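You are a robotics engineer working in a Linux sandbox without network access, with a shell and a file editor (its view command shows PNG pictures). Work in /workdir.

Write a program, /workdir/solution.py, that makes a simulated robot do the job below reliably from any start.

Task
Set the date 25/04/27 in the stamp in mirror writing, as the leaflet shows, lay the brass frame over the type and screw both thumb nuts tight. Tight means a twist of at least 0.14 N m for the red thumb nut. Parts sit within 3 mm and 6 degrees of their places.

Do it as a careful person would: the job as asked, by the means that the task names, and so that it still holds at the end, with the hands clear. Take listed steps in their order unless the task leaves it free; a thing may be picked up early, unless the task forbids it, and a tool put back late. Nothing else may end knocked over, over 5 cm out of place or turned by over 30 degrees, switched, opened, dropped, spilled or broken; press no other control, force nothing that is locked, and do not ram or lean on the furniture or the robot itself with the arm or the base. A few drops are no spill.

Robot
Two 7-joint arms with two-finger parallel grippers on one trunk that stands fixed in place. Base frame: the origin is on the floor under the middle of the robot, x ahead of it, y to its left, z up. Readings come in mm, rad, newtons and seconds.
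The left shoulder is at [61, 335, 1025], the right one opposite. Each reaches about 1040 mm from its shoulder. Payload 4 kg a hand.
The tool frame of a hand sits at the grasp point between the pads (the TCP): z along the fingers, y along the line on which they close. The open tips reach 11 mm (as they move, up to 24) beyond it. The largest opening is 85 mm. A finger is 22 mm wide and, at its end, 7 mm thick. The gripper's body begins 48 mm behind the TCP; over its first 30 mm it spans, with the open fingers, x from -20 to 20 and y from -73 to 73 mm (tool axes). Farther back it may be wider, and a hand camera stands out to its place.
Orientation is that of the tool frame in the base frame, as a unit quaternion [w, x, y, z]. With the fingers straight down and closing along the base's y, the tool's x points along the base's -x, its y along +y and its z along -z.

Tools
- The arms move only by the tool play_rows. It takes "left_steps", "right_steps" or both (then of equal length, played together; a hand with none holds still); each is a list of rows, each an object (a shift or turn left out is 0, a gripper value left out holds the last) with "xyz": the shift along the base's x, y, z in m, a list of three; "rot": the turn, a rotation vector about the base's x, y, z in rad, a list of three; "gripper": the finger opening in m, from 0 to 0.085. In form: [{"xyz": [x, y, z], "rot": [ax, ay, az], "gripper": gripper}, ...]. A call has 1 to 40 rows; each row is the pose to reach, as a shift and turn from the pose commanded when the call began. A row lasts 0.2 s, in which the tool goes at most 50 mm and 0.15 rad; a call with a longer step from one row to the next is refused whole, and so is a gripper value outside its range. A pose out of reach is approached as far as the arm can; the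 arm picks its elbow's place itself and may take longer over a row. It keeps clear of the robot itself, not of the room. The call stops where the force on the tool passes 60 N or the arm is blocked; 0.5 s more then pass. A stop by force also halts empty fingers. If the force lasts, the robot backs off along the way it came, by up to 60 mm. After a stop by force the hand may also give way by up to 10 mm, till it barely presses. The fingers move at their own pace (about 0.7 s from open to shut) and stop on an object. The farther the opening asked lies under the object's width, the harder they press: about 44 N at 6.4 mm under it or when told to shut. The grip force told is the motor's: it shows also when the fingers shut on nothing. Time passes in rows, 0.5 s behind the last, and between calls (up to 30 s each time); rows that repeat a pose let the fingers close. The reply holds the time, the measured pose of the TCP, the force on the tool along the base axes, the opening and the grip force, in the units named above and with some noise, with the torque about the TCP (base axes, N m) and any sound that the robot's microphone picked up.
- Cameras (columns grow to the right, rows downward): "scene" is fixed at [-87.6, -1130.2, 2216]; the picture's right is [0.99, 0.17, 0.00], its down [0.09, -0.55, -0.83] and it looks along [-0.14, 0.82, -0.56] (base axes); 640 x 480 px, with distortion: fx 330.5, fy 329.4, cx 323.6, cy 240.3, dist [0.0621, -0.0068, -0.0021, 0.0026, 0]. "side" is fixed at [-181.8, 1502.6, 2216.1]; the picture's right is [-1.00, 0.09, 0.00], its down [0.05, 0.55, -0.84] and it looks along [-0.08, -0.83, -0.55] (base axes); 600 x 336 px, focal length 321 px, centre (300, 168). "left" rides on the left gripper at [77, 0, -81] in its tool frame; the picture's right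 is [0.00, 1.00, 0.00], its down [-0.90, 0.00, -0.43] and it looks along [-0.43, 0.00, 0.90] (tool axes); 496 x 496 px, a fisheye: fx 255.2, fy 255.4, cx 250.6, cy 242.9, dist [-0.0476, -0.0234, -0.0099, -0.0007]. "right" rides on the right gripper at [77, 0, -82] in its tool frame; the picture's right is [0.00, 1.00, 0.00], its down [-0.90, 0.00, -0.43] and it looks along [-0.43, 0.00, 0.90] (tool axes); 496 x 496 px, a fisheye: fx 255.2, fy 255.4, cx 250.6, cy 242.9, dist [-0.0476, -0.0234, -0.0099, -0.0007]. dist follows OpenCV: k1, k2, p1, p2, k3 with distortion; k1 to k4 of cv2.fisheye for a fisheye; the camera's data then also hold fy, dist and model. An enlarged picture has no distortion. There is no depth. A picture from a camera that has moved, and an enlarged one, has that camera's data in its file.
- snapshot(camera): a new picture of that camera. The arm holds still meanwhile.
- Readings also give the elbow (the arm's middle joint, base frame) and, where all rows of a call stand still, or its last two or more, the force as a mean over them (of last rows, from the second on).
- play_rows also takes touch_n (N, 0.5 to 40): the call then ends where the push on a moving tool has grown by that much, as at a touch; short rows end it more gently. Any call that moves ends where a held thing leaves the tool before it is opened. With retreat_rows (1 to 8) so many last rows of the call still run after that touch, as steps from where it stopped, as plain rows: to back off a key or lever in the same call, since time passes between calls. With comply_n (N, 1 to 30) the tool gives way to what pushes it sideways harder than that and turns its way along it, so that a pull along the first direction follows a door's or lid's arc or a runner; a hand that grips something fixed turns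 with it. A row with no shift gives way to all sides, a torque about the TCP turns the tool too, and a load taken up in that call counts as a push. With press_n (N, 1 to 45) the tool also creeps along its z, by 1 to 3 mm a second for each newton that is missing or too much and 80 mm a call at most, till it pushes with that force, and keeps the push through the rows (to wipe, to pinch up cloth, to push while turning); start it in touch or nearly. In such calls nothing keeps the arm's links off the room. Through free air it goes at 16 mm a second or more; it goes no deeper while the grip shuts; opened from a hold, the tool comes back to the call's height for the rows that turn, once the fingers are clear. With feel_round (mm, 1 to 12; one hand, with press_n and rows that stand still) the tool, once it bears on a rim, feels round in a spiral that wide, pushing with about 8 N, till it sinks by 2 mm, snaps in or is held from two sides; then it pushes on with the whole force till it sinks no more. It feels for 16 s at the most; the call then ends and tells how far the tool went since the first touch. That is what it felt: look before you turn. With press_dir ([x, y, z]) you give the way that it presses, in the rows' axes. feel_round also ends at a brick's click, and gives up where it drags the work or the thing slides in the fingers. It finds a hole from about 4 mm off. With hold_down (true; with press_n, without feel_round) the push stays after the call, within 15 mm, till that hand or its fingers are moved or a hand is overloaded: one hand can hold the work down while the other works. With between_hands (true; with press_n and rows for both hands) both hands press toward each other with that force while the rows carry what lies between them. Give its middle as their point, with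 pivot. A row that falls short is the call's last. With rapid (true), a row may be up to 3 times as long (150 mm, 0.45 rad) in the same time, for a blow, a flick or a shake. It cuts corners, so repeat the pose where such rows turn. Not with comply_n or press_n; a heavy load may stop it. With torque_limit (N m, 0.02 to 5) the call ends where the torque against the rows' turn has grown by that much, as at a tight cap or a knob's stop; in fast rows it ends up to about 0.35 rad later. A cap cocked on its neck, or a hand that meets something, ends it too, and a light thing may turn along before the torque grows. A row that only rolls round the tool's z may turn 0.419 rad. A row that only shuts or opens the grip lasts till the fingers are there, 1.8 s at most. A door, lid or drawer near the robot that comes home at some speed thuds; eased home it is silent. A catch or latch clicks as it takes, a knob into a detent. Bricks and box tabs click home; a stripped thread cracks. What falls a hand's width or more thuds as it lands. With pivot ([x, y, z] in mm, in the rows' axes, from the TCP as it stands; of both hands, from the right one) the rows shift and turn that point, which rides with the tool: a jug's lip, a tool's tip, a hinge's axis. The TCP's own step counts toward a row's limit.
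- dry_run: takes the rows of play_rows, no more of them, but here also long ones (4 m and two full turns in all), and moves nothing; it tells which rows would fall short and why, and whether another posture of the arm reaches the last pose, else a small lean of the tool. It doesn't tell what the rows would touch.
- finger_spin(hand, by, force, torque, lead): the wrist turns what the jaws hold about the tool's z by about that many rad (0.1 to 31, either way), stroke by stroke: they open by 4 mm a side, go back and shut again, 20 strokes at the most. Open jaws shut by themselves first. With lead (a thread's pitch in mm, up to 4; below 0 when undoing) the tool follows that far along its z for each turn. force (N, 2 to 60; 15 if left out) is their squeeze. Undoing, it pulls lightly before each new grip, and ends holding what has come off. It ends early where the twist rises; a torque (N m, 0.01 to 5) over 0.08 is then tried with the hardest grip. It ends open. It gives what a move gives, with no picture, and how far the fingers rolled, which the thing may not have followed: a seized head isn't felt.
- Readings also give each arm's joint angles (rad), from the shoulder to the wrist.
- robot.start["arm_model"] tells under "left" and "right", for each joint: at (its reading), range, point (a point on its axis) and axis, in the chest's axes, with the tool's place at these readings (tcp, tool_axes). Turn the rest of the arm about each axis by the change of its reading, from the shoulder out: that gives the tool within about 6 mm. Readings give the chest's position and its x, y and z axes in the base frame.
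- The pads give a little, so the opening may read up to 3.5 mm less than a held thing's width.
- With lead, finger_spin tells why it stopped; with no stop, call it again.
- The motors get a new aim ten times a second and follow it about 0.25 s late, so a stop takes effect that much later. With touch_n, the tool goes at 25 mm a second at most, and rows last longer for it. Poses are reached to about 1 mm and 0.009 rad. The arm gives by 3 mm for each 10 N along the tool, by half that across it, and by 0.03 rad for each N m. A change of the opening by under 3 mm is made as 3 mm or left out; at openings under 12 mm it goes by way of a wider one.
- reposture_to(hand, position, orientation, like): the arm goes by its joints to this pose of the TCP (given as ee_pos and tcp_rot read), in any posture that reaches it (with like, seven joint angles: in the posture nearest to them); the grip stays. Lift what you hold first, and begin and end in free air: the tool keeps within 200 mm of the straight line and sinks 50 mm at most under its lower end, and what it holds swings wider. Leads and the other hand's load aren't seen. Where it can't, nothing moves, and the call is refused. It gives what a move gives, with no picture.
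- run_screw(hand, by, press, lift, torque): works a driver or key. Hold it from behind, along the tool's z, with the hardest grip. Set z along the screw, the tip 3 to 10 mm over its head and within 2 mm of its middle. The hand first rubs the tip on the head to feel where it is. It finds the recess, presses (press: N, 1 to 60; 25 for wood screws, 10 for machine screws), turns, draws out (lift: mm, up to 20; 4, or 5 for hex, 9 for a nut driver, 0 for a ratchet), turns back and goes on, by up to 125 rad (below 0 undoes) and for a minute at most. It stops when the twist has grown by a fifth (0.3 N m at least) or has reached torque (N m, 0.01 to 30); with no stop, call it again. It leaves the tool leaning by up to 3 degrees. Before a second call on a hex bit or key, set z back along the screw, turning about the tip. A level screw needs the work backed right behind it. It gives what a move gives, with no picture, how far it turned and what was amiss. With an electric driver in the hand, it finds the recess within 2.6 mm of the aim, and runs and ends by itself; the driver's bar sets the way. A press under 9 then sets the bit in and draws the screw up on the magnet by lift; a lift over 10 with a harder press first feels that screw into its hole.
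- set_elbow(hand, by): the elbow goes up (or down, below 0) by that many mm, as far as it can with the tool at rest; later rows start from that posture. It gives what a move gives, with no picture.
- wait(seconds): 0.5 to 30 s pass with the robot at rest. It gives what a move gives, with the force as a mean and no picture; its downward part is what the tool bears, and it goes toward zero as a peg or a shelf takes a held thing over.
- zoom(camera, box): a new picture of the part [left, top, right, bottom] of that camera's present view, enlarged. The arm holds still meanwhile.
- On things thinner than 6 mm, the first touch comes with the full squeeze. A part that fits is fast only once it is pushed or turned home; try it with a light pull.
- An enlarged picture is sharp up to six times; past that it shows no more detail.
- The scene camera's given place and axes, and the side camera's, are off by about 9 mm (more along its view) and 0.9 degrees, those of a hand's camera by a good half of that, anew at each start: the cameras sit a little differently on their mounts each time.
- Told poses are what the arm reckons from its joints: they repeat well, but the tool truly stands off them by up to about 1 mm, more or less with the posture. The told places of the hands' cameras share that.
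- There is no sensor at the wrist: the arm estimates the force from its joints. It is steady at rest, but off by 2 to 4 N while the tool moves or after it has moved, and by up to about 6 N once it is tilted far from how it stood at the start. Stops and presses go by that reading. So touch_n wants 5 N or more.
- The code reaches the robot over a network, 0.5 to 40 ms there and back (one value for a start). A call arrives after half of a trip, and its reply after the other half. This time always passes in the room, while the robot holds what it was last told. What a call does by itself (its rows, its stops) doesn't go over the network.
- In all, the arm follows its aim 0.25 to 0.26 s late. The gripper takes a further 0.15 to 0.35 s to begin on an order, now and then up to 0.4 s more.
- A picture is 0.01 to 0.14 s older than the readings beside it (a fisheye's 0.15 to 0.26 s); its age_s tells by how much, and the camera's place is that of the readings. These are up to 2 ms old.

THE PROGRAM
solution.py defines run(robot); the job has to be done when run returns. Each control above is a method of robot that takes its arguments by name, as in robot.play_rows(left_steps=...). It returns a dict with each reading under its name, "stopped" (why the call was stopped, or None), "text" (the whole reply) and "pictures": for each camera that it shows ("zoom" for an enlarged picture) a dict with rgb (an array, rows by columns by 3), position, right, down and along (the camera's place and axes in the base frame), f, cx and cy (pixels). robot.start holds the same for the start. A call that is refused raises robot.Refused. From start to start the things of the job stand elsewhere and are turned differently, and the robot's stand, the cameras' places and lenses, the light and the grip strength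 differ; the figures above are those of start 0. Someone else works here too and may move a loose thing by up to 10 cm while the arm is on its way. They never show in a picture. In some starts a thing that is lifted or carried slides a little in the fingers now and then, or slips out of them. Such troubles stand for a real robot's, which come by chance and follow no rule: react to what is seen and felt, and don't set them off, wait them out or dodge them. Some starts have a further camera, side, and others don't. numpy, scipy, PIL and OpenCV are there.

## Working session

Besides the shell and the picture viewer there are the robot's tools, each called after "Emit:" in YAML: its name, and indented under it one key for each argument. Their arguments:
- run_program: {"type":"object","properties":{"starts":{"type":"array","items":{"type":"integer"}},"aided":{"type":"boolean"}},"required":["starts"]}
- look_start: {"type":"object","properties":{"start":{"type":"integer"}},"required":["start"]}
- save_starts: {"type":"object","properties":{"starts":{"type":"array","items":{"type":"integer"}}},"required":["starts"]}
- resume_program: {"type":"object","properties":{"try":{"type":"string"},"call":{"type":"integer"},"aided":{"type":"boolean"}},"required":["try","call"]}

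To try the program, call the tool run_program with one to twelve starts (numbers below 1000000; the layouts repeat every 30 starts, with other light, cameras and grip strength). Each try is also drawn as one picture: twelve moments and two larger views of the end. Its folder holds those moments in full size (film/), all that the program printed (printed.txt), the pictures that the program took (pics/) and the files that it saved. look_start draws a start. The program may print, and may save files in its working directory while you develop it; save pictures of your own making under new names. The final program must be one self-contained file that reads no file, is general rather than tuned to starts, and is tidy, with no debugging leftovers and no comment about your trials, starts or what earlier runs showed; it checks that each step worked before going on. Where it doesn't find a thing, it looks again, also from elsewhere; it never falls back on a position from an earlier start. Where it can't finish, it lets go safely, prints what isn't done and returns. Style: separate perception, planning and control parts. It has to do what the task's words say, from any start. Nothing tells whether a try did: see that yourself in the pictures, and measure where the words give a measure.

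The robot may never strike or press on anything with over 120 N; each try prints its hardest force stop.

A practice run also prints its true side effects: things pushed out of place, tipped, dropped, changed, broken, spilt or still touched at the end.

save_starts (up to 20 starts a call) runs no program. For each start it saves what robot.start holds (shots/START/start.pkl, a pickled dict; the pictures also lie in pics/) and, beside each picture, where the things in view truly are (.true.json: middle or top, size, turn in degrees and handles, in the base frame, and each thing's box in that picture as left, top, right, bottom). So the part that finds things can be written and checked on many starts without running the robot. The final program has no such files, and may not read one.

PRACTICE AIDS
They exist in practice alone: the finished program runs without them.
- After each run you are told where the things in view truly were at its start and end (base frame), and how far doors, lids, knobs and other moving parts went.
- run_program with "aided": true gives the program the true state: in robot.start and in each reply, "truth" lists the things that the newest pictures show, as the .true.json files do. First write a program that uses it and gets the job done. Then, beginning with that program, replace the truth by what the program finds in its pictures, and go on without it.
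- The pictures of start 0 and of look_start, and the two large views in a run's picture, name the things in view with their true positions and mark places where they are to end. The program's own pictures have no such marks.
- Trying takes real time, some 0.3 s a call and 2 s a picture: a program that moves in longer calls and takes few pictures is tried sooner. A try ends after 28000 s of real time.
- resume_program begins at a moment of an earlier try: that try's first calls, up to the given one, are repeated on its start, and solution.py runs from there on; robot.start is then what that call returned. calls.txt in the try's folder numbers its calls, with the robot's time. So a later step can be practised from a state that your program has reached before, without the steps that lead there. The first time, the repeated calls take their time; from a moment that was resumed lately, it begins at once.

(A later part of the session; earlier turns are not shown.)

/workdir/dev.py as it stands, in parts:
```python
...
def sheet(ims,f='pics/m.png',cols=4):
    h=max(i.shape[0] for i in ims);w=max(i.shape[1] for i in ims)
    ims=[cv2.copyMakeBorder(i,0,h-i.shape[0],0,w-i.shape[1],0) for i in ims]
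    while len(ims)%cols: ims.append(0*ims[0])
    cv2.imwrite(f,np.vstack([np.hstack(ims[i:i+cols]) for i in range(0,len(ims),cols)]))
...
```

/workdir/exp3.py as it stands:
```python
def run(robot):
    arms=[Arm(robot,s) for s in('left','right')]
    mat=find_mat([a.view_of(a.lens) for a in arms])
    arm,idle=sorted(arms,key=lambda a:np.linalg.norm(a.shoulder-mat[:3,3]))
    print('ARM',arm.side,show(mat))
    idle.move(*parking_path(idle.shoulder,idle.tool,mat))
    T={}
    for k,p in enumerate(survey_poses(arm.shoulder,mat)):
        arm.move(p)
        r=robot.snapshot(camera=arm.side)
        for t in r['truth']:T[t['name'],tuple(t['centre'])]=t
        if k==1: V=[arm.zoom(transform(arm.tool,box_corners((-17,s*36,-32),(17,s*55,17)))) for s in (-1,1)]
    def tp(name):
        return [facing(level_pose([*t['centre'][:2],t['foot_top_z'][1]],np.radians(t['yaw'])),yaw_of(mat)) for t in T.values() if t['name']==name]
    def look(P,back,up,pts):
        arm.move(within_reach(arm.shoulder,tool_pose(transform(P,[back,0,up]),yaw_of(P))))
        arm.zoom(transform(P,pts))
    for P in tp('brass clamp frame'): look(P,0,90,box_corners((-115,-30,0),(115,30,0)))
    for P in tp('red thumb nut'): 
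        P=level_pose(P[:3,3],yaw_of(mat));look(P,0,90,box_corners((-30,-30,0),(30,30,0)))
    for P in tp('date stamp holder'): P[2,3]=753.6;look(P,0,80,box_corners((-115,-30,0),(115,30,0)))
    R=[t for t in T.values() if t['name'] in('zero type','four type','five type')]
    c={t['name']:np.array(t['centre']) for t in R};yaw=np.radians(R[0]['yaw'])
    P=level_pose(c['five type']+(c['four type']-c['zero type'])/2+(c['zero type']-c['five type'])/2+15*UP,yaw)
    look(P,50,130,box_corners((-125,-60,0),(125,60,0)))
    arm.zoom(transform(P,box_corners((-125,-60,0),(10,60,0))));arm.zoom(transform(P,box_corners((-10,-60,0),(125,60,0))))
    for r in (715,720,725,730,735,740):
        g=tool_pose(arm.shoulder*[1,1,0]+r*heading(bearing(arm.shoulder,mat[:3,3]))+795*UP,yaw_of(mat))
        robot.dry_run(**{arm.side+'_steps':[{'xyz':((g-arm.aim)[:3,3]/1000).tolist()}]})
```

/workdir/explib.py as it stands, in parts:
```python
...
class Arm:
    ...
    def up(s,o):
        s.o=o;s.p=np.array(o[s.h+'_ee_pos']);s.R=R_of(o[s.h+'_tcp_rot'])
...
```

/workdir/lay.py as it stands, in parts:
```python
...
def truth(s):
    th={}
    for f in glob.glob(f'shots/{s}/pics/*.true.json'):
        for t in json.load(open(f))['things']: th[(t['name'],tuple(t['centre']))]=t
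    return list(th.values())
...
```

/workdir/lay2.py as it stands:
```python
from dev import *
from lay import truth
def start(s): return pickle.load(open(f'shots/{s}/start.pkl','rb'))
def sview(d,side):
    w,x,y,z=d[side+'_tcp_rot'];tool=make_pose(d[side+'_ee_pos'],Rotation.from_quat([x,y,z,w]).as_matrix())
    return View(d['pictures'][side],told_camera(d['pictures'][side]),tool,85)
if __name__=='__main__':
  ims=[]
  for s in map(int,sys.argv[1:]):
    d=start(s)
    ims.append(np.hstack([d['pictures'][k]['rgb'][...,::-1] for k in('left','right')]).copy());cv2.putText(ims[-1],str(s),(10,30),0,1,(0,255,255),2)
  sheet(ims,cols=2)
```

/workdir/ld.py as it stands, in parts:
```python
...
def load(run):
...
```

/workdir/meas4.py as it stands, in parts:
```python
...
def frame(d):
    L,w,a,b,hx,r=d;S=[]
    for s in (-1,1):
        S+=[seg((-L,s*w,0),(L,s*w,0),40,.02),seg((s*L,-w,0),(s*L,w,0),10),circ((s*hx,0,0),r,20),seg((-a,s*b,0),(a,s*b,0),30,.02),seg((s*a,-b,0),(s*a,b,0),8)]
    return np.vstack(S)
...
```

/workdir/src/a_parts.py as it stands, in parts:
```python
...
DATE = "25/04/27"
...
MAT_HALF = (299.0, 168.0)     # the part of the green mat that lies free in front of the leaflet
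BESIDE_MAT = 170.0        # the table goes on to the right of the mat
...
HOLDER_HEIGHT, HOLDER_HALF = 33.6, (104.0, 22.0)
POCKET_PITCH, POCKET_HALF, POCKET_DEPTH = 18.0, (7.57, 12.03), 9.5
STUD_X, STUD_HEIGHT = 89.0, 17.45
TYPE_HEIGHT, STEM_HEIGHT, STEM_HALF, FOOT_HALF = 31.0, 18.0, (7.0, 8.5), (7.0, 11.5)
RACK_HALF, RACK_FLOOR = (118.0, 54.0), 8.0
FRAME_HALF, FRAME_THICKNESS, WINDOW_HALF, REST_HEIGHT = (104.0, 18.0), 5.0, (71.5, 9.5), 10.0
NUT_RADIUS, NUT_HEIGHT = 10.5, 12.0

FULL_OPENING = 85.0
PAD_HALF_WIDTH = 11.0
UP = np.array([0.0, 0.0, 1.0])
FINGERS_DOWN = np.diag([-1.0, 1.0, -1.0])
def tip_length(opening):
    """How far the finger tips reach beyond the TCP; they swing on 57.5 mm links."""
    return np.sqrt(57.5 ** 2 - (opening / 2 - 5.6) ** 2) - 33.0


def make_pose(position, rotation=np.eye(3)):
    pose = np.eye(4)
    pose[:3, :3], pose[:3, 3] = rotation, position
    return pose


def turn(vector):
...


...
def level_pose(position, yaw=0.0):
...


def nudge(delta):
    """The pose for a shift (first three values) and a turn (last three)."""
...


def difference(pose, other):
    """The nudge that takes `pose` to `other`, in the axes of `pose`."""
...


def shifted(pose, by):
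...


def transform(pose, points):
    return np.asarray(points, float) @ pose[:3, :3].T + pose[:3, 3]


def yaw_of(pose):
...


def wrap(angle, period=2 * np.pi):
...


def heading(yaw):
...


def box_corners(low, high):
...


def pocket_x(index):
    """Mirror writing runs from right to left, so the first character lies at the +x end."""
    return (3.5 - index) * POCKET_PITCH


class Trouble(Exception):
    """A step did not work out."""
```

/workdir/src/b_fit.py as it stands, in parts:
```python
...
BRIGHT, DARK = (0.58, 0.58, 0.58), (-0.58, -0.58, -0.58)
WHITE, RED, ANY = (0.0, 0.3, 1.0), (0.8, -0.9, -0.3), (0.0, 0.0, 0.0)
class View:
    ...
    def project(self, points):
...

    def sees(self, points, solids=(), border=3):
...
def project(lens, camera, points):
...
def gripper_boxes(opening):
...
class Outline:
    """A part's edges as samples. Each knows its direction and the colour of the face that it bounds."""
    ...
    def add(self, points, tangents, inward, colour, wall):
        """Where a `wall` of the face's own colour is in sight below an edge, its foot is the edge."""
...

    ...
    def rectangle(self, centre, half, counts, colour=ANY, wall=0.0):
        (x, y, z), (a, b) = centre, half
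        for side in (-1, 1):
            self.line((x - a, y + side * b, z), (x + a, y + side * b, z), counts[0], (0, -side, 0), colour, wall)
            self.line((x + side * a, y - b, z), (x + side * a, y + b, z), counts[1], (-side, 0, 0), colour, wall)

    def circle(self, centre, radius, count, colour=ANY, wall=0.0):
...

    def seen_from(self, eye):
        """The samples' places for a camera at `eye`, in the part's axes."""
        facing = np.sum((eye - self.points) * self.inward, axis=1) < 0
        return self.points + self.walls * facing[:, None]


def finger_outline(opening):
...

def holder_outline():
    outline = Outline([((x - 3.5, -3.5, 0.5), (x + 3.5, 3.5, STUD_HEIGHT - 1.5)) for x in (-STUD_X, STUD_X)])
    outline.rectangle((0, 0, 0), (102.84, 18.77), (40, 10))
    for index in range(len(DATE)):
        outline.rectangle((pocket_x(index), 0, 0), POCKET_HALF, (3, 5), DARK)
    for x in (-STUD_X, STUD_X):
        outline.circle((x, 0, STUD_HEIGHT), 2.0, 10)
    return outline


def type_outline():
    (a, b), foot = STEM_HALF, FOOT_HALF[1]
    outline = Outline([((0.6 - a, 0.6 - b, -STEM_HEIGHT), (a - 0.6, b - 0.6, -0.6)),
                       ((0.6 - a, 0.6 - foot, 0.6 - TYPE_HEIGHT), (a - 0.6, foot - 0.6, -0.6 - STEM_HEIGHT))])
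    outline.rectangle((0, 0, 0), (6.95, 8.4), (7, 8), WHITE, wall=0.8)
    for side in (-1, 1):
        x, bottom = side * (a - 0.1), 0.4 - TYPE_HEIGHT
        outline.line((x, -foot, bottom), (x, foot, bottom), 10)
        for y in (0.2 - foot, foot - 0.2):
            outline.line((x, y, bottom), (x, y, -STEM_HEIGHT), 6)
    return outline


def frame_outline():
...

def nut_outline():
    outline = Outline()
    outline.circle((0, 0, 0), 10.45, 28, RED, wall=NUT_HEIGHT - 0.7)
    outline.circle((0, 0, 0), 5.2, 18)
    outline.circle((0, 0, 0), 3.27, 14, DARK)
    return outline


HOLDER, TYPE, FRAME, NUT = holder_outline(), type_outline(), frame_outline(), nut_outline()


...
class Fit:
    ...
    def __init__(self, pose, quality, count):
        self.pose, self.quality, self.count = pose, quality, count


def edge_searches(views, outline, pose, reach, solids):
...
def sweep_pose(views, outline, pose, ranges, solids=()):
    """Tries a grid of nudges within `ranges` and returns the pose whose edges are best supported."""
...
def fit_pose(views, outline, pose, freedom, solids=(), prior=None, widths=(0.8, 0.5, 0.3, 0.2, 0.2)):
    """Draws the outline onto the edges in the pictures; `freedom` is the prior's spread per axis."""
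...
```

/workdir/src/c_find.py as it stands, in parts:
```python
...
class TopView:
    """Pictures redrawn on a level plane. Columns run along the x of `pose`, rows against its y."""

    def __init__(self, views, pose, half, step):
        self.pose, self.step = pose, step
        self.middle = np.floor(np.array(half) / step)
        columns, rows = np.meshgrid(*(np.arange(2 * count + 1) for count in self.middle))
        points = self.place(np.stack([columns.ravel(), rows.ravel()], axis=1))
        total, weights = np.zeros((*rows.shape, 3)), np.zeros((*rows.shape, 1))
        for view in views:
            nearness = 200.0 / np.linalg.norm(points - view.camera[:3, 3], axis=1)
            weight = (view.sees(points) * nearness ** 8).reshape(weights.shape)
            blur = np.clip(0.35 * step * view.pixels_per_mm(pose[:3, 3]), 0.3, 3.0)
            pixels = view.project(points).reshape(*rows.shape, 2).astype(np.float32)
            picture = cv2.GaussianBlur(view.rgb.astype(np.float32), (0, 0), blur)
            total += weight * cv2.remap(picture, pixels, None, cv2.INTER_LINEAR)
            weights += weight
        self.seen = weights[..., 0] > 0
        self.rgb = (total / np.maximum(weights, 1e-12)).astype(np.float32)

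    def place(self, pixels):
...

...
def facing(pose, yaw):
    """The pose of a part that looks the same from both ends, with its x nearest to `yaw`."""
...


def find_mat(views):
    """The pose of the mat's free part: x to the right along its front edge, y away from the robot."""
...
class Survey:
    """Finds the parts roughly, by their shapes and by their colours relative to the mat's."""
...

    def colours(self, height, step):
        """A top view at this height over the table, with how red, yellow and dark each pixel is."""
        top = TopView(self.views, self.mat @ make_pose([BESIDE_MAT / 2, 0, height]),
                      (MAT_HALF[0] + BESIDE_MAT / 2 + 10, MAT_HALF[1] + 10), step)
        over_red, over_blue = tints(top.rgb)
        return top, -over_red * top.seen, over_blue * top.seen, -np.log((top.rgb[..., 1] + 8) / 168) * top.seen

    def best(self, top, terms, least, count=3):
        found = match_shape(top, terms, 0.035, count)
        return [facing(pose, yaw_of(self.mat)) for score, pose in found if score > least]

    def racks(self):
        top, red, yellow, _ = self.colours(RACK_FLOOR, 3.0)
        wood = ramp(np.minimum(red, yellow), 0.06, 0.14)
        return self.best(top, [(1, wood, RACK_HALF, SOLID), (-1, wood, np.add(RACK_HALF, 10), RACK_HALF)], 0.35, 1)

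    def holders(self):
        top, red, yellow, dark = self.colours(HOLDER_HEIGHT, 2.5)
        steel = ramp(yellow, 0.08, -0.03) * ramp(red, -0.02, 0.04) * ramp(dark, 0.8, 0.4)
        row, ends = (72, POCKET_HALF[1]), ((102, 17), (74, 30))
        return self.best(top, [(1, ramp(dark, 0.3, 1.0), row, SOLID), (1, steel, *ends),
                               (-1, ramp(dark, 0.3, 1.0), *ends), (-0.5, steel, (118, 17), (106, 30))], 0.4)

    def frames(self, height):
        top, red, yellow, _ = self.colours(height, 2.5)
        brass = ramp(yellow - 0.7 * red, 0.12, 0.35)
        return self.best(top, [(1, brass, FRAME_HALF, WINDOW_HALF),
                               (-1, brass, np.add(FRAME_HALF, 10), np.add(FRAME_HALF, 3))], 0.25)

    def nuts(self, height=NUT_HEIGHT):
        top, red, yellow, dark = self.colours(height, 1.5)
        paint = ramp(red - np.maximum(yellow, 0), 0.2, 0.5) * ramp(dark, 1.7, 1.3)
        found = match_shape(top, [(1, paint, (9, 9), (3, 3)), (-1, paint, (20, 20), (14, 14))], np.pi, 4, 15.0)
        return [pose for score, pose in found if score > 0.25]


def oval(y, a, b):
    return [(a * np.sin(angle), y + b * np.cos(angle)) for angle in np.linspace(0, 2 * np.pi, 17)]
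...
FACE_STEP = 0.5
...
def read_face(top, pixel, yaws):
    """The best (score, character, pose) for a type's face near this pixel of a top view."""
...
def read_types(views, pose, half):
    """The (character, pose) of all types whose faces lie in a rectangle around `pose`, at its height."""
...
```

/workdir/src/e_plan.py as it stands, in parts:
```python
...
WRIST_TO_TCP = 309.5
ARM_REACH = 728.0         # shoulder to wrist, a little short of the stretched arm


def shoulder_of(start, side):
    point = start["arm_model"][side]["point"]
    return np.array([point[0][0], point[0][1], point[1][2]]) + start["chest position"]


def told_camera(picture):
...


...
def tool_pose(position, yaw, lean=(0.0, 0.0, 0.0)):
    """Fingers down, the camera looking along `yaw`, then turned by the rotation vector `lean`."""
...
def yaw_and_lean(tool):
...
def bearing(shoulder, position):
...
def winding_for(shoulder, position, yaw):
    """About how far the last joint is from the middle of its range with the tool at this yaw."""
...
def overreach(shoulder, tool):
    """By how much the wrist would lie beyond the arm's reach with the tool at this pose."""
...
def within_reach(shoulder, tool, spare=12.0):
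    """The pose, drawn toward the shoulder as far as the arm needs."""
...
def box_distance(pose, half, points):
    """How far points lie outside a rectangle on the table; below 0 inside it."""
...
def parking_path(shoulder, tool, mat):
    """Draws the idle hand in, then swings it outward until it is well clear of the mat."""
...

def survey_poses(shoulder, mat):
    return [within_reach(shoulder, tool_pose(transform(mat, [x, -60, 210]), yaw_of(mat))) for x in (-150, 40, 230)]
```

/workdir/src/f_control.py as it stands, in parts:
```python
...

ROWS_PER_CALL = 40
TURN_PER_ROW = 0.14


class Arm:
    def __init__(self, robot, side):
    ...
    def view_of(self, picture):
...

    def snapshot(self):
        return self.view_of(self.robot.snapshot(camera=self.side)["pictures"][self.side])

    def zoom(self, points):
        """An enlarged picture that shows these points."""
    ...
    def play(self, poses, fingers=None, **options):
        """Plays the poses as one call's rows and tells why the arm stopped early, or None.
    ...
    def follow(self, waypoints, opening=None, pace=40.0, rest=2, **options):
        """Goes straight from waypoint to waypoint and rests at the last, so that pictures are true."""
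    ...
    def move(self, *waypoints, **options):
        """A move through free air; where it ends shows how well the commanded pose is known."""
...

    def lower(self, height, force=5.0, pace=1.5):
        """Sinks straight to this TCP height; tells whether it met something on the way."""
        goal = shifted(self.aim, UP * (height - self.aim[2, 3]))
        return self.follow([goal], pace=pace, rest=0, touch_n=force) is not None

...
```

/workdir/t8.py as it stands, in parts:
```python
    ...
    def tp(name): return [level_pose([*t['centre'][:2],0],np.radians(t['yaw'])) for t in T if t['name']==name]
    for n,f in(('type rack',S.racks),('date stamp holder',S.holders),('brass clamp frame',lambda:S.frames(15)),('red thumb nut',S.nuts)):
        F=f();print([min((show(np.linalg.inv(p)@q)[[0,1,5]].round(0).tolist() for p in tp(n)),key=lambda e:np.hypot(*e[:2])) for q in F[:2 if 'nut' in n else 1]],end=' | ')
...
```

View /workdir/pics/m.png

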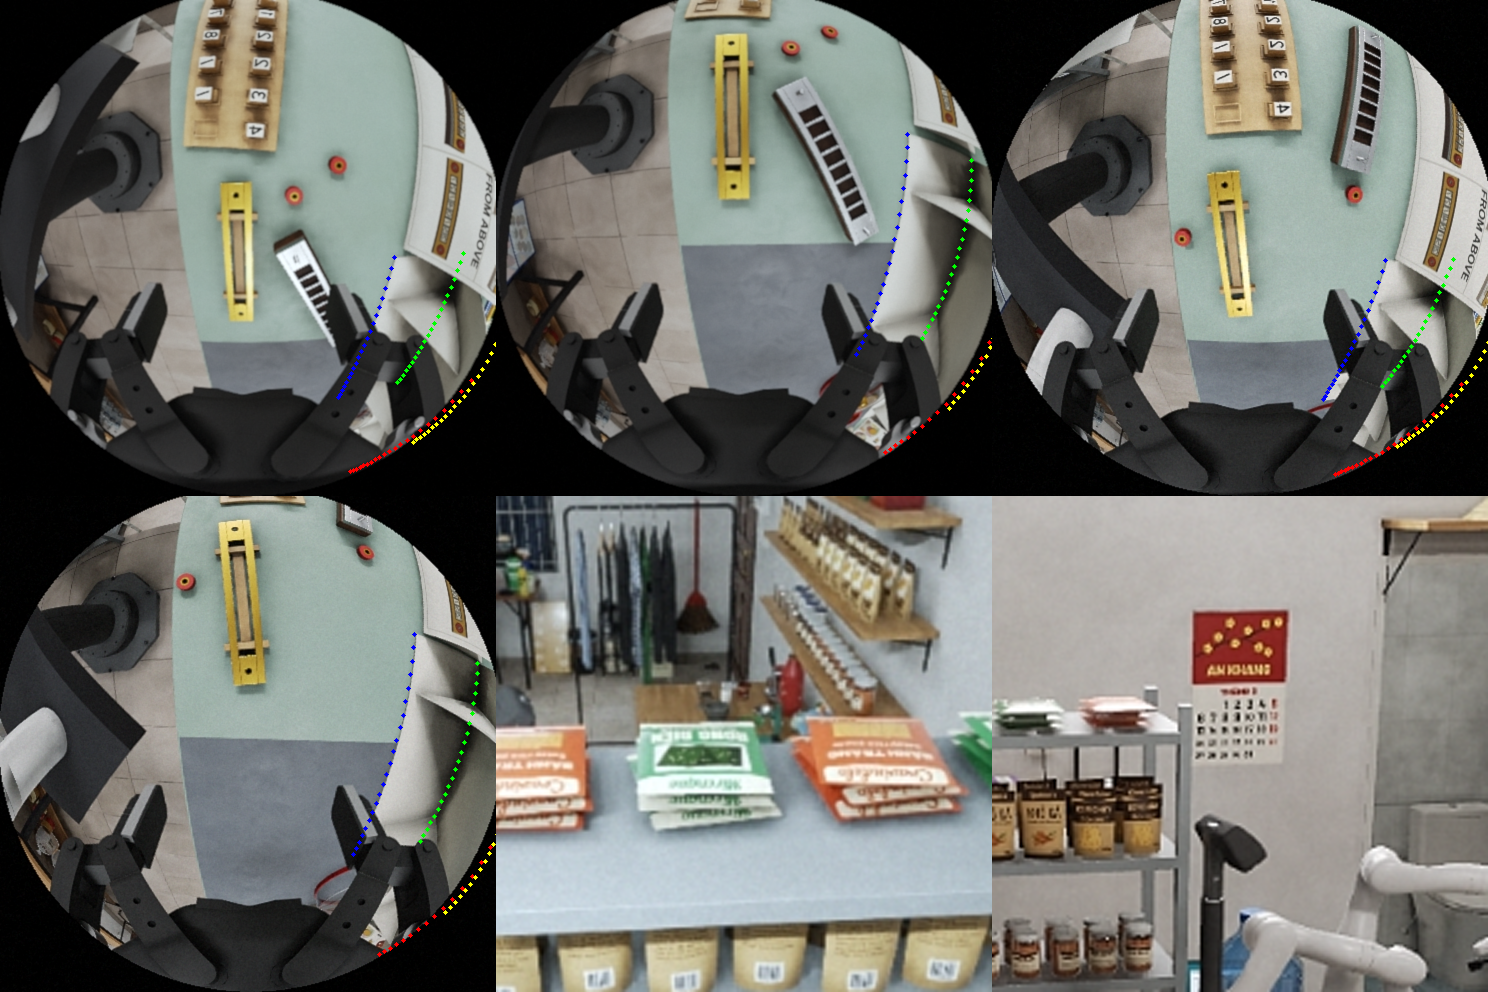

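```bash
cd /workdir && cat > t9.py <<'E'
from ld import *
from lay2 import sview
ims=[]
for r in ('010_start30','010_start45','010_start50'):
    L,V,T=load(r);st=L[0][2]
    P=[level_pose([*t['centre'][:2],720],np.radians(t['yaw'])) for t in T if 'mailer' in t['name']][0]
    for k in ('right','side'):
        if k not in st['pictures']:continue
        pic=st['pictures'][k];im=pic['rgb'][...,::-1].copy();sc=1
        pts=[(project(pic,told_camera(pic),transform(P,[[x,y,z] for x in range(-210,211,40)])),c) for y,z,c in((96,0,(255,0,0)),(-96,0,(0,255,0)),(96,265,(0,0,255)),(-96,265,(0,255,255)))]
        o=np.clip(np.mean([p for p,c in pts],(0,1)).astype(int)-83,0,[im.shape[1]-166,im.shape[0]-166])
        im=cv2.resize(im[o[1]:o[1]+166,o[0]:o[0]+166],None,fx=3,fy=3,interpolation=2)
        for ps,c in pts:
            for p in ps:cv2.circle(im,tuple(((p-o)*3+1).astype(int).tolist()),2,c,-1)
        ims.append(im)
sheet(ims,cols=3)
E
python3 t9.py
```

```text
(no output)
```

View /workdir/pics/m.png

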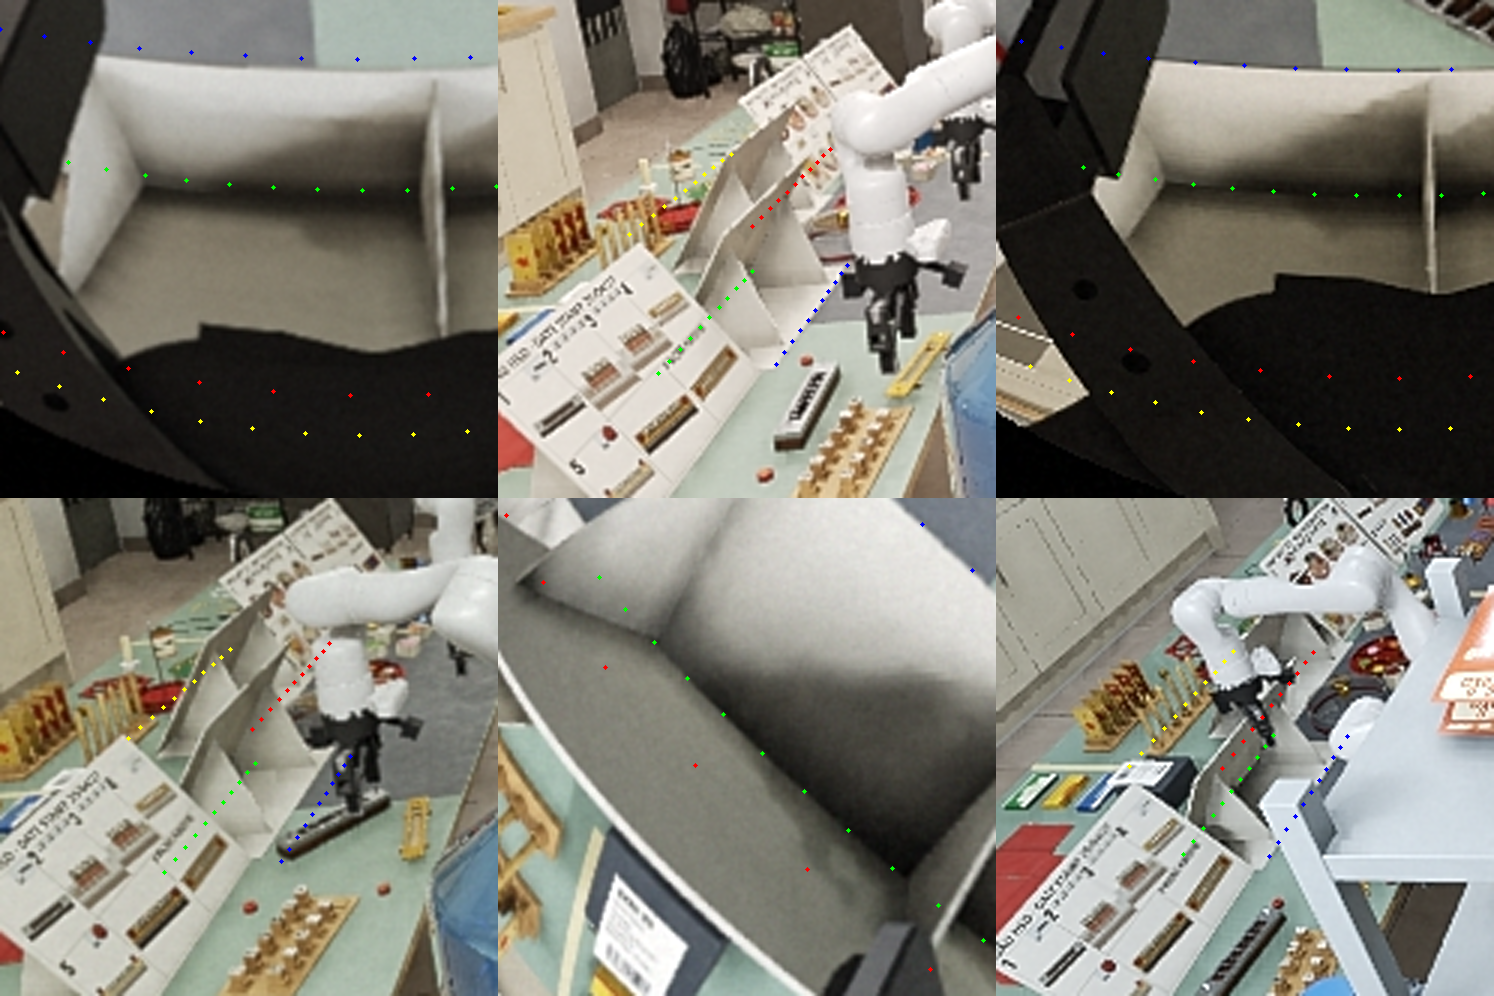

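```bash
cd /workdir && cat exp2.py; python3 - <<'E'
from ld import *
L,V,T=load('006_start11')
print([(v.idx) for v in V])
sheet([v.rgb[...,::-1] for v in V[-10:-2]],cols=4)
for i,(n,k,o) in enumerate(L):
    if o.get('stopped'): print(i,o['stopped'],'|',[l for l in o['text'].split('\n') if not l.startswith(('time_s','left_','right_','chest'))]);break
E
```

```text
def run(robot):
    r=robot.start
    def tool(r):
        w,x,y,z=r['left_tcp_rot'];return make_pose(r['left_ee_pos'],Rotation.from_quat([x,y,z,w]).as_matrix())
    def truth(r):
        t=[(t['name'],t['centre'],t['yaw']) for t in r.get('truth',[]) if t['name'] in('date stamp holder','red thumb nut') and t['centre'][2]>740]
        print('   ',t);return t
    A=0.62
    box=[199,227,308,334]
    mid=np.radians(-45.8);axis=np.array([478.3,530.0,0]);z=790.5
    def P(a,z): return tool_pose(axis+UP*z+4*heading(mid+a),mid+a)
    aim=[tool(r)]
    def play(poses,g={},**o):
        s=aim[0]
        rows=[{"xyz": ((p[:3, 3] - s[:3, 3]) / 1000).tolist(),"rot": turn_vector(p[:3, :3] @ s[:3, :3].T).tolist()} for p in poses]
        for k,v in g.items(): rows[k]['gripper']=v/1000
        r=robot.play_rows(left_steps=rows,**o)
        aim[0]=tool(r) if r['stopped'] else poses[-1]
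        return r
    aim[0][2,3]-=1.5
    r=play([aim[0],P(-.45,z)],{0:27})
    stops=0
    for k in range(24):
        a=wrap(yaw_and_lean(aim[0])[0]-mid)
        r=play([aim[0]]+[P(a+(A-a)*i/9,z) for i in range(1,10)]+[P(A,z)]*2,{0:27,-1:0})
        r=play([P(A-2*A*i/10,z) for i in range(1,11)],torque_limit=.28)
        print('yaw',np.degrees(yaw_and_lean(tool(r))[0]))
        if k>10 or r['stopped']:
            t=truth(robot.zoom(camera='left',box=box))
            if abs(t[0][2]+46)>4: break
        stops=stops+1 if r['stopped'] else 0
        if stops==2:break
[2, 3, 4, 6, 10, 20, 22, 26, 36, 38, 42, 52, 54, 58, 68, 70, 74, 84, 86, 90, 100, 102, 106, 116, 118, 122, 132, 134, 142, 149, 154, 156, 164, 171, 173]
17 stopped in row 13 (left hand): the force on the tool changed by as much as was asked; the commanded pose now lies on the row's line, as far along as the tool got | ["left joints allow a turn about the tool's z of: [5.934, -2.269]", "stopped in row 13 (left hand): the force on the tool changed by as much as was asked; the commanded pose now lies on the row's line, as far along as the tool got"]
```

View /workdir/pics/m.png

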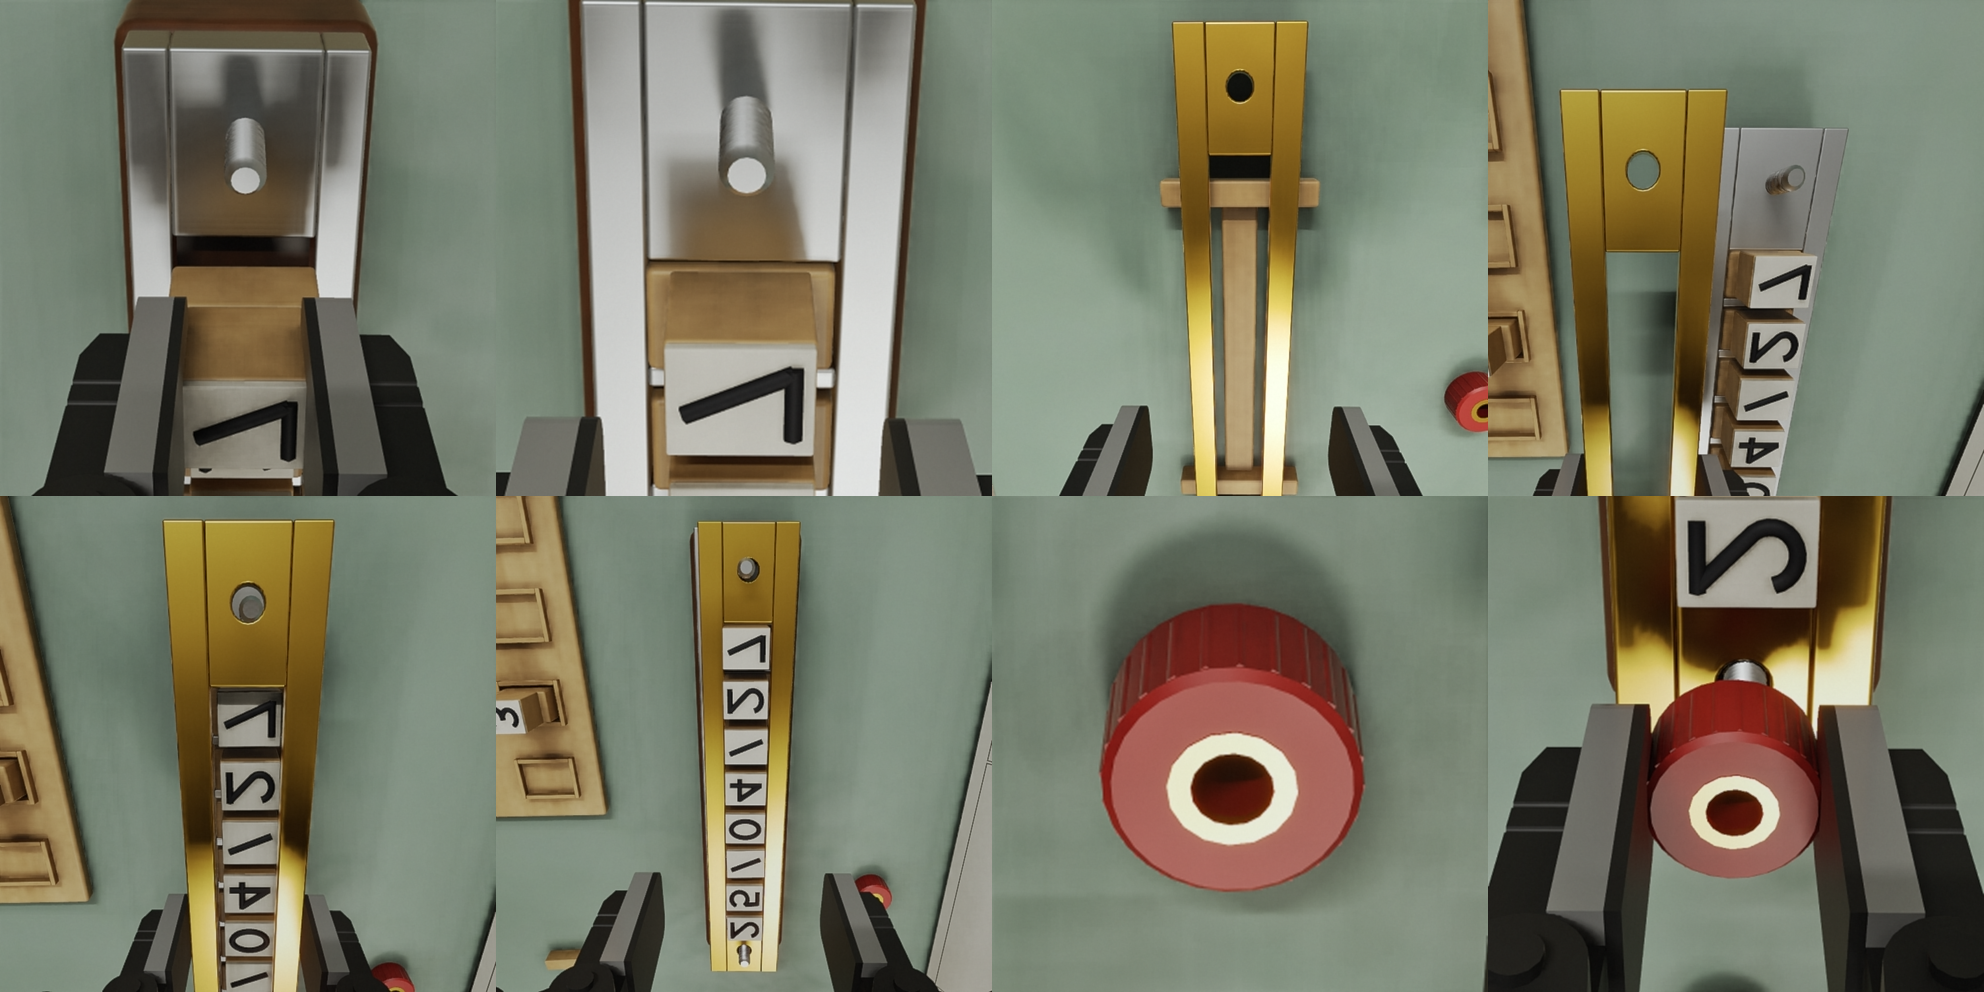

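```bash
cd /workdir && python3 - <<'E'
s=open('src/a_parts.py').read()
s=s.replace("TYPE_HEIGHT, STEM_HEIGHT, STEM_HALF, FOOT_HALF = 31.0, 18.0,","TYPE_HEIGHT, STEM_HEIGHT, STEM_HALF, FOOT_HALF = 31.0, 19.0,")
s=s.replace("""FRAME_HALF, FRAME_THICKNESS, WINDOW_HALF, REST_HEIGHT = (104.0, 18.0), 5.0, (71.5, 9.5), 10.0
NUT_RADIUS, NUT_HEIGHT = 10.5, 12.0
""","""FRAME_HALF, FRAME_THICKNESS, WINDOW_HALF = (104.0, 18.0), 5.0, (71.5, 9.5)
REST_HALF, REST_HEIGHT = (64.0, 25.0), 10.0
NUT_RADIUS, NUT_HEIGHT, THREAD_PITCH = 10.5, 12.0, 1.0

# Heights of the parts' top faces over the holder's, once they are in place.
FACE_SEAT = TYPE_HEIGHT - POCKET_DEPTH
FRAME_SEAT = FACE_SEAT - STEM_HEIGHT + FRAME_THICKNESS
NUT_SEAT = FRAME_SEAT + NUT_HEIGHT
THREAD_START = NUT_SEAT + 5.5
""")
s=s.replace("PAD_HALF_WIDTH = 11.0\n","")
s=s.replace("def transform(pose, points):","""def at_height(pose, height):
    return shifted(pose, (height - pose[2, 3]) * UP)


def distance(pose, other):
    \"\"\"The distance between two poses as seen from above.\"\"\"
    return np.linalg.norm(pose[:2, 3] - other[:2, 3])


def transform(pose, points):""")
s=s.replace('''def pocket_x(index):
    """Mirror writing runs from right to left, so the first character lies at the +x end."""
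    return (3.5 - index) * POCKET_PITCH
''','''def type_seat(index):
    """Mirror writing runs from right to left, so the first character lies at the holder's +x end."""
    return make_pose([(3.5 - index) * POCKET_PITCH, 0, FACE_SEAT])


def nut_seat(end, height=NUT_SEAT):
    return make_pose([end * STUD_X, 0, height])
''')
open('src/a_parts.py','w').write(s)

s=open('src/b_fit.py').read()
s=s.replace('''    def seen_from(self, eye):''','''    def include(self, other, place, edges=True):
        """Adds another part at this place; without its edges it only hides what lies behind it."""
        self.boxes += [(np.add(low, place[:3, 3]), np.add(high, place[:3, 3])) for low, high in other.boxes]
        if edges:
            self.points = np.vstack([self.points, other.points + place[:3, 3]])
            for name in ("tangents", "inward", "colours", "walls"):
                setattr(self, name, np.vstack([getattr(self, name), getattr(other, name)]))

    def seen_from(self, eye):''')
a=s.index("def holder_outline():");b=s.index("def type_outline():")
s=s[:a]+'''def stud_outline():
    outline = Outline([((-3.5, -3.5, 0.5), (3.5, 3.5, STUD_HEIGHT - 1.5))])
    outline.circle((0, 0, STUD_HEIGHT), 2.0, 12)
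    return outline


def face_outline():
    (a, b), foot = STEM_HALF, FOOT_HALF[1]
    outline = Outline([((0.6 - a, 0.6 - b, -STEM_HEIGHT), (a - 0.6, b - 0.6, -0.6)),
                       ((0.6 - a, 0.6 - foot, 0.6 - TYPE_HEIGHT), (a - 0.6, foot - 0.6, -0.6 - STEM_HEIGHT))])
    outline.rectangle((0, 0, 0), (6.95, 8.4), (7, 8), WHITE, wall=0.8)
    return outline


'''+s[b:]
a=s.index("def type_outline():");b=s.index("    for side in (-1, 1):\n        x, bottom")
s=s[:a]+'''def type_outline():
    outline, (a, foot) = face_outline(), FOOT_HALF
'''+s[b:]
s=s.replace("""def nut_outline():
    outline = Outline()
""","""def nut_outline():
    outline = Outline([((-a, -b, -NUT_HEIGHT + 1), (a, b, -1)) for a, b in ((9, 4), (4, 9), (7, 7))])
""")
s=s.replace("HOLDER, TYPE, FRAME, NUT = holder_outline(), type_outline(), frame_outline(), nut_outline()\n",
'''STUD, FACE, TYPE, FRAME, NUT = stud_outline(), face_outline(), type_outline(), frame_outline(), nut_outline()


def stamp_outline(types=0, frame=False, nuts=()):
    """The holder with its first so many types, perhaps the frame, and nuts at these ends."""
    outline = Outline()
    if frame:
        outline.include(FRAME, make_pose(FRAME_SEAT * UP))
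    else:
        outline.rectangle((0, 0, 0), (102.84, 18.77), (40, 10))
    for index in range(types):
        outline.include(FACE, type_seat(index), edges=types == len(DATE))
    for index in range(types, len(DATE)):
        outline.rectangle((type_seat(index)[0, 3], 0, 0), POCKET_HALF, (3, 5), DARK)
    for end in (-1, 1):
        if end in nuts:
            outline.boxes.append(((end * STUD_X - 11, -11, FRAME_SEAT), (end * STUD_X + 11, 11, THREAD_START)))
        else:
            outline.include(STUD, nut_seat(end, 0))
    return outline
''')
s=s.replace('''        self.pose, self.quality, self.count = pose, quality, count
''','''        self.pose, self.quality, self.count = pose, quality, count
        self.good = quality >= 0.6 and count >= 12
''')
s=s.rstrip('\n')+'''


def measure(view, outline, guess, ranges, freedom, solids=()):
    """Searches within `ranges` of the guess, then fits finely."""
    return fit_pose([view], outline, sweep_pose([view], outline, guess, ranges, solids), freedom, solids, guess)


def track(view, outline, guess, near, far, solids=()):
    """Measures a part that should be where it was. `near` and `far` are (ranges, freedom)."""
    fit = measure(view, outline, guess, *near, solids)
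    if fit.quality < 0.85:
        wider = measure(view, outline, guess, *far, solids)
        wider = measure(view, outline, wider.pose, np.divide(far[0], 4), far[1], solids)
        if wider.good and wider.quality > fit.quality + 0.1:
            return wider
    return fit


def fit_fingers(views):
    """Where the told camera sees the open fingers; this shows how it really sits on its mount."""
    outline, tool = finger_outline(views[0].opening), views[0].tool
    for view in views:
        view.solids = []
    pose = sweep_pose(views, outline, tool, [18, 18, 18, 0, 0, 0])
    pose = sweep_pose(views, outline, pose, [3, 3, 3, 0, 0, 0])
    return fit_pose(views, outline, pose, [10, 10, 10, 0.012, 0.012, 0.012], prior=tool,
                    widths=(0.8, 0.6, 0.4, 0.3, 0.2, 0.15, 0.15))


'''
open('src/b_fit.py','w').write(s)

s=open('src/c_find.py').read()
s=s.replace("    def __init__(self, views, pose, half, step):","    def __init__(self, views, pose, half, step, solids=()):").replace("view.sees(points) * nearness","view.sees(points, solids) * nearness")
s=s.replace("    def colours(self, height, step):","    def colours(self, height, step, solids=()):").replace("MAT_HALF[1] + 10), step)","MAT_HALF[1] + 10), step, solids)")
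s=s.replace("""    def frames(self, height):
        top, red, yellow, _ = self.colours(height, 2.5)""","""    def frames(self, height=REST_HEIGHT + FRAME_THICKNESS):
        top, red, yellow, _ = self.colours(height, 2.5)""")
s=s.replace("""    def nuts(self, height=NUT_HEIGHT):
        top, red, yellow, dark = self.colours(height, 1.5)""","""    def nuts(self, solids=()):
        top, red, yellow, dark = self.colours(NUT_HEIGHT, 1.5, solids)""")
s=s.replace("score > 0.25]\n\n\ndef oval","score > 0.35]\n\n\ndef oval")
s=s.replace("np.add(FRAME_HALF, 3))], 0.25)","np.add(FRAME_HALF, 3))], 0.4, 2)").replace("(106, 30))], 0.4)","(106, 30))], 0.7, 2)").replace("RACK_HALF)], 0.35, 1)","RACK_HALF)], 0.45, 1)").replace("def best(self, top, terms, least, count=3):","def best(self, top, terms, least, count):")
open('src/c_find.py','w').write(s)

s=open('src/e_plan.py').read()
a=s.index("def survey_poses")
s=s[:a]+'''def survey_poses(shoulder, mat, count):
    """Three places to look from; each further survey takes others."""
    aside, back = [(0, -60), (50, 0), (-50, -110)][count % 3]
    return [within_reach(shoulder, tool_pose(transform(mat, [x + aside, back, 210]), yaw_of(mat)))
            for x in (-150, 40, 230)]


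def travel_path(shoulder, here, there, height):
    """Up to the travel height, across, and down again."""
    if distance(here, there) < 6 and np.linalg.norm(difference(here, there)[3:]) < 0.15:
        return [there]
    rising = [at_height(here, min(height, here[2, 3] + GRIP_LIFT))] if here[2, 3] < height - 3 else []
    over = [within_reach(shoulder, at_height(pose, height), 3.0) for pose in (here, there) if pose[2, 3] < height - 3]
    return rising * (len(rising) and distance(over[0], here) > 0) + over + [there]


def finger_pose(tips, yaw, width, lean=(0.0, 0.0, 0.0)):
    """The tool's pose that brings the finger tips to this point when they are `width` apart."""
    return tool_pose(tips, yaw, lean) @ make_pose(-tip_length(width) * UP)


def reachable_grip(shoulder, tips, yaw, width, rise=0.0):
    """A grip from above that leans outward no more than the reach needs; `rise` keeps a leaning finger up."""
    outward = -heading(bearing(shoulder, tips) + np.pi / 2)
    for lean in np.arange(0.0, 0.5, 0.02):
        grip = finger_pose(tips + rise * lean * UP, yaw, width, lean * outward)
        if overreach(shoulder, shifted(grip, GRIP_LIFT * UP)) < -3:
            return grip
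    raise Trouble("a part is out of reach")


def centred(held):
    """A part's pose in the hand once the flat pads have squared it up between them."""
    pitch = np.arctan2(held[0, 2], -held[2, 2])
    return make_pose(held[:3, 3] * [1, 0, 1], turn([0, -pitch, 0]) @ FINGERS_DOWN)


def hand_gap(tool, opening, points):
    """The least distance between these points and the gripper with its camera."""
    local = transform(np.linalg.inv(tool), points)
    return min(np.maximum(low - local, local - high).max(axis=1).min()
               for low, high in [*gripper_boxes(opening), CAMERA_BOX])


def grid_points(pose, half, step):
    axes = [np.linspace(-extent, extent, int(2 * extent / step) + 2) for extent in half]
    return transform(pose, np.stack(np.meshgrid(*axes, [0.0]), axis=-1).reshape(-1, 3))


def stroke_pose(stud, yaw, angle, press=0.0):
    """Finger tips round a nut, set off away from the types so that they can swing. `stud` has x outward."""
    tips = stud[:3, 3] + 4.0 * heading(yaw_of(stud) + angle) + (NUT_SEAT - 6.5 - press) * UP
    return finger_pose(tips, yaw + angle, 2 * NUT_RADIUS)


class Bench:
    """Where the things on the table are, and where that leaves room."""

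    def __init__(self, mat, shoulder):
        self.mat, self.shoulder = mat, shoulder
        self.holder = self.rack = self.frame = self.rest = None
        self.nuts = []          # the loose ones
        self.types = []         # (character, pose) of the loose ones

    @property
    def table(self):
        return self.mat[2, 3]

    def stud(self, end):
        """The foot of the stud at this end of the holder, with x pointing outward."""
        return self.holder @ level_pose([end * STUD_X, 0, 0], 0.0 if end > 0 else np.pi)

    def blocks(self, without=()):
        """Each thing as blocks: (pose of the top face, half sizes)."""
        things = [(self.holder, HOLDER_HEIGHT, HOLDER_HALF), (self.holder, HOLDER_HEIGHT + THREAD_START, (100, 11)),
                  (self.rack, RACK_FLOOR + 4, RACK_HALF), (self.rack, RACK_FLOOR + TYPE_HEIGHT, (102, 37)),
                  (self.frame, REST_HEIGHT + FRAME_THICKNESS, FRAME_HALF), (self.rest, REST_HEIGHT, REST_HALF),
                  *((nut, NUT_HEIGHT, (NUT_RADIUS, NUT_RADIUS)) for nut in self.nuts)]
        return [(at_height(pose, self.table + height), half) for pose, height, half in things
                if pose is not None and not any(pose is other for other in without)]

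    def obstacles(self, without=()):
        """Points on top of the things, and on the sloping stands of the leaflets behind the mat."""
        x, z = np.meshgrid(np.arange(-300.0, 560.0, 12.0), np.arange(0.0, 270.0, 12.0))
        stands = np.stack([x, MAT_HALF[1] - 10 + z * np.where(x < 110, 0.5, 0.2), z], axis=-1).reshape(-1, 3)
        return np.vstack([transform(self.mat, stands),
                          *(grid_points(pose, half, 5.0) for pose, half in self.blocks(without))])

    def room(self, points, without=()):
        """How far each point is from the nearest thing or edge of the working area."""
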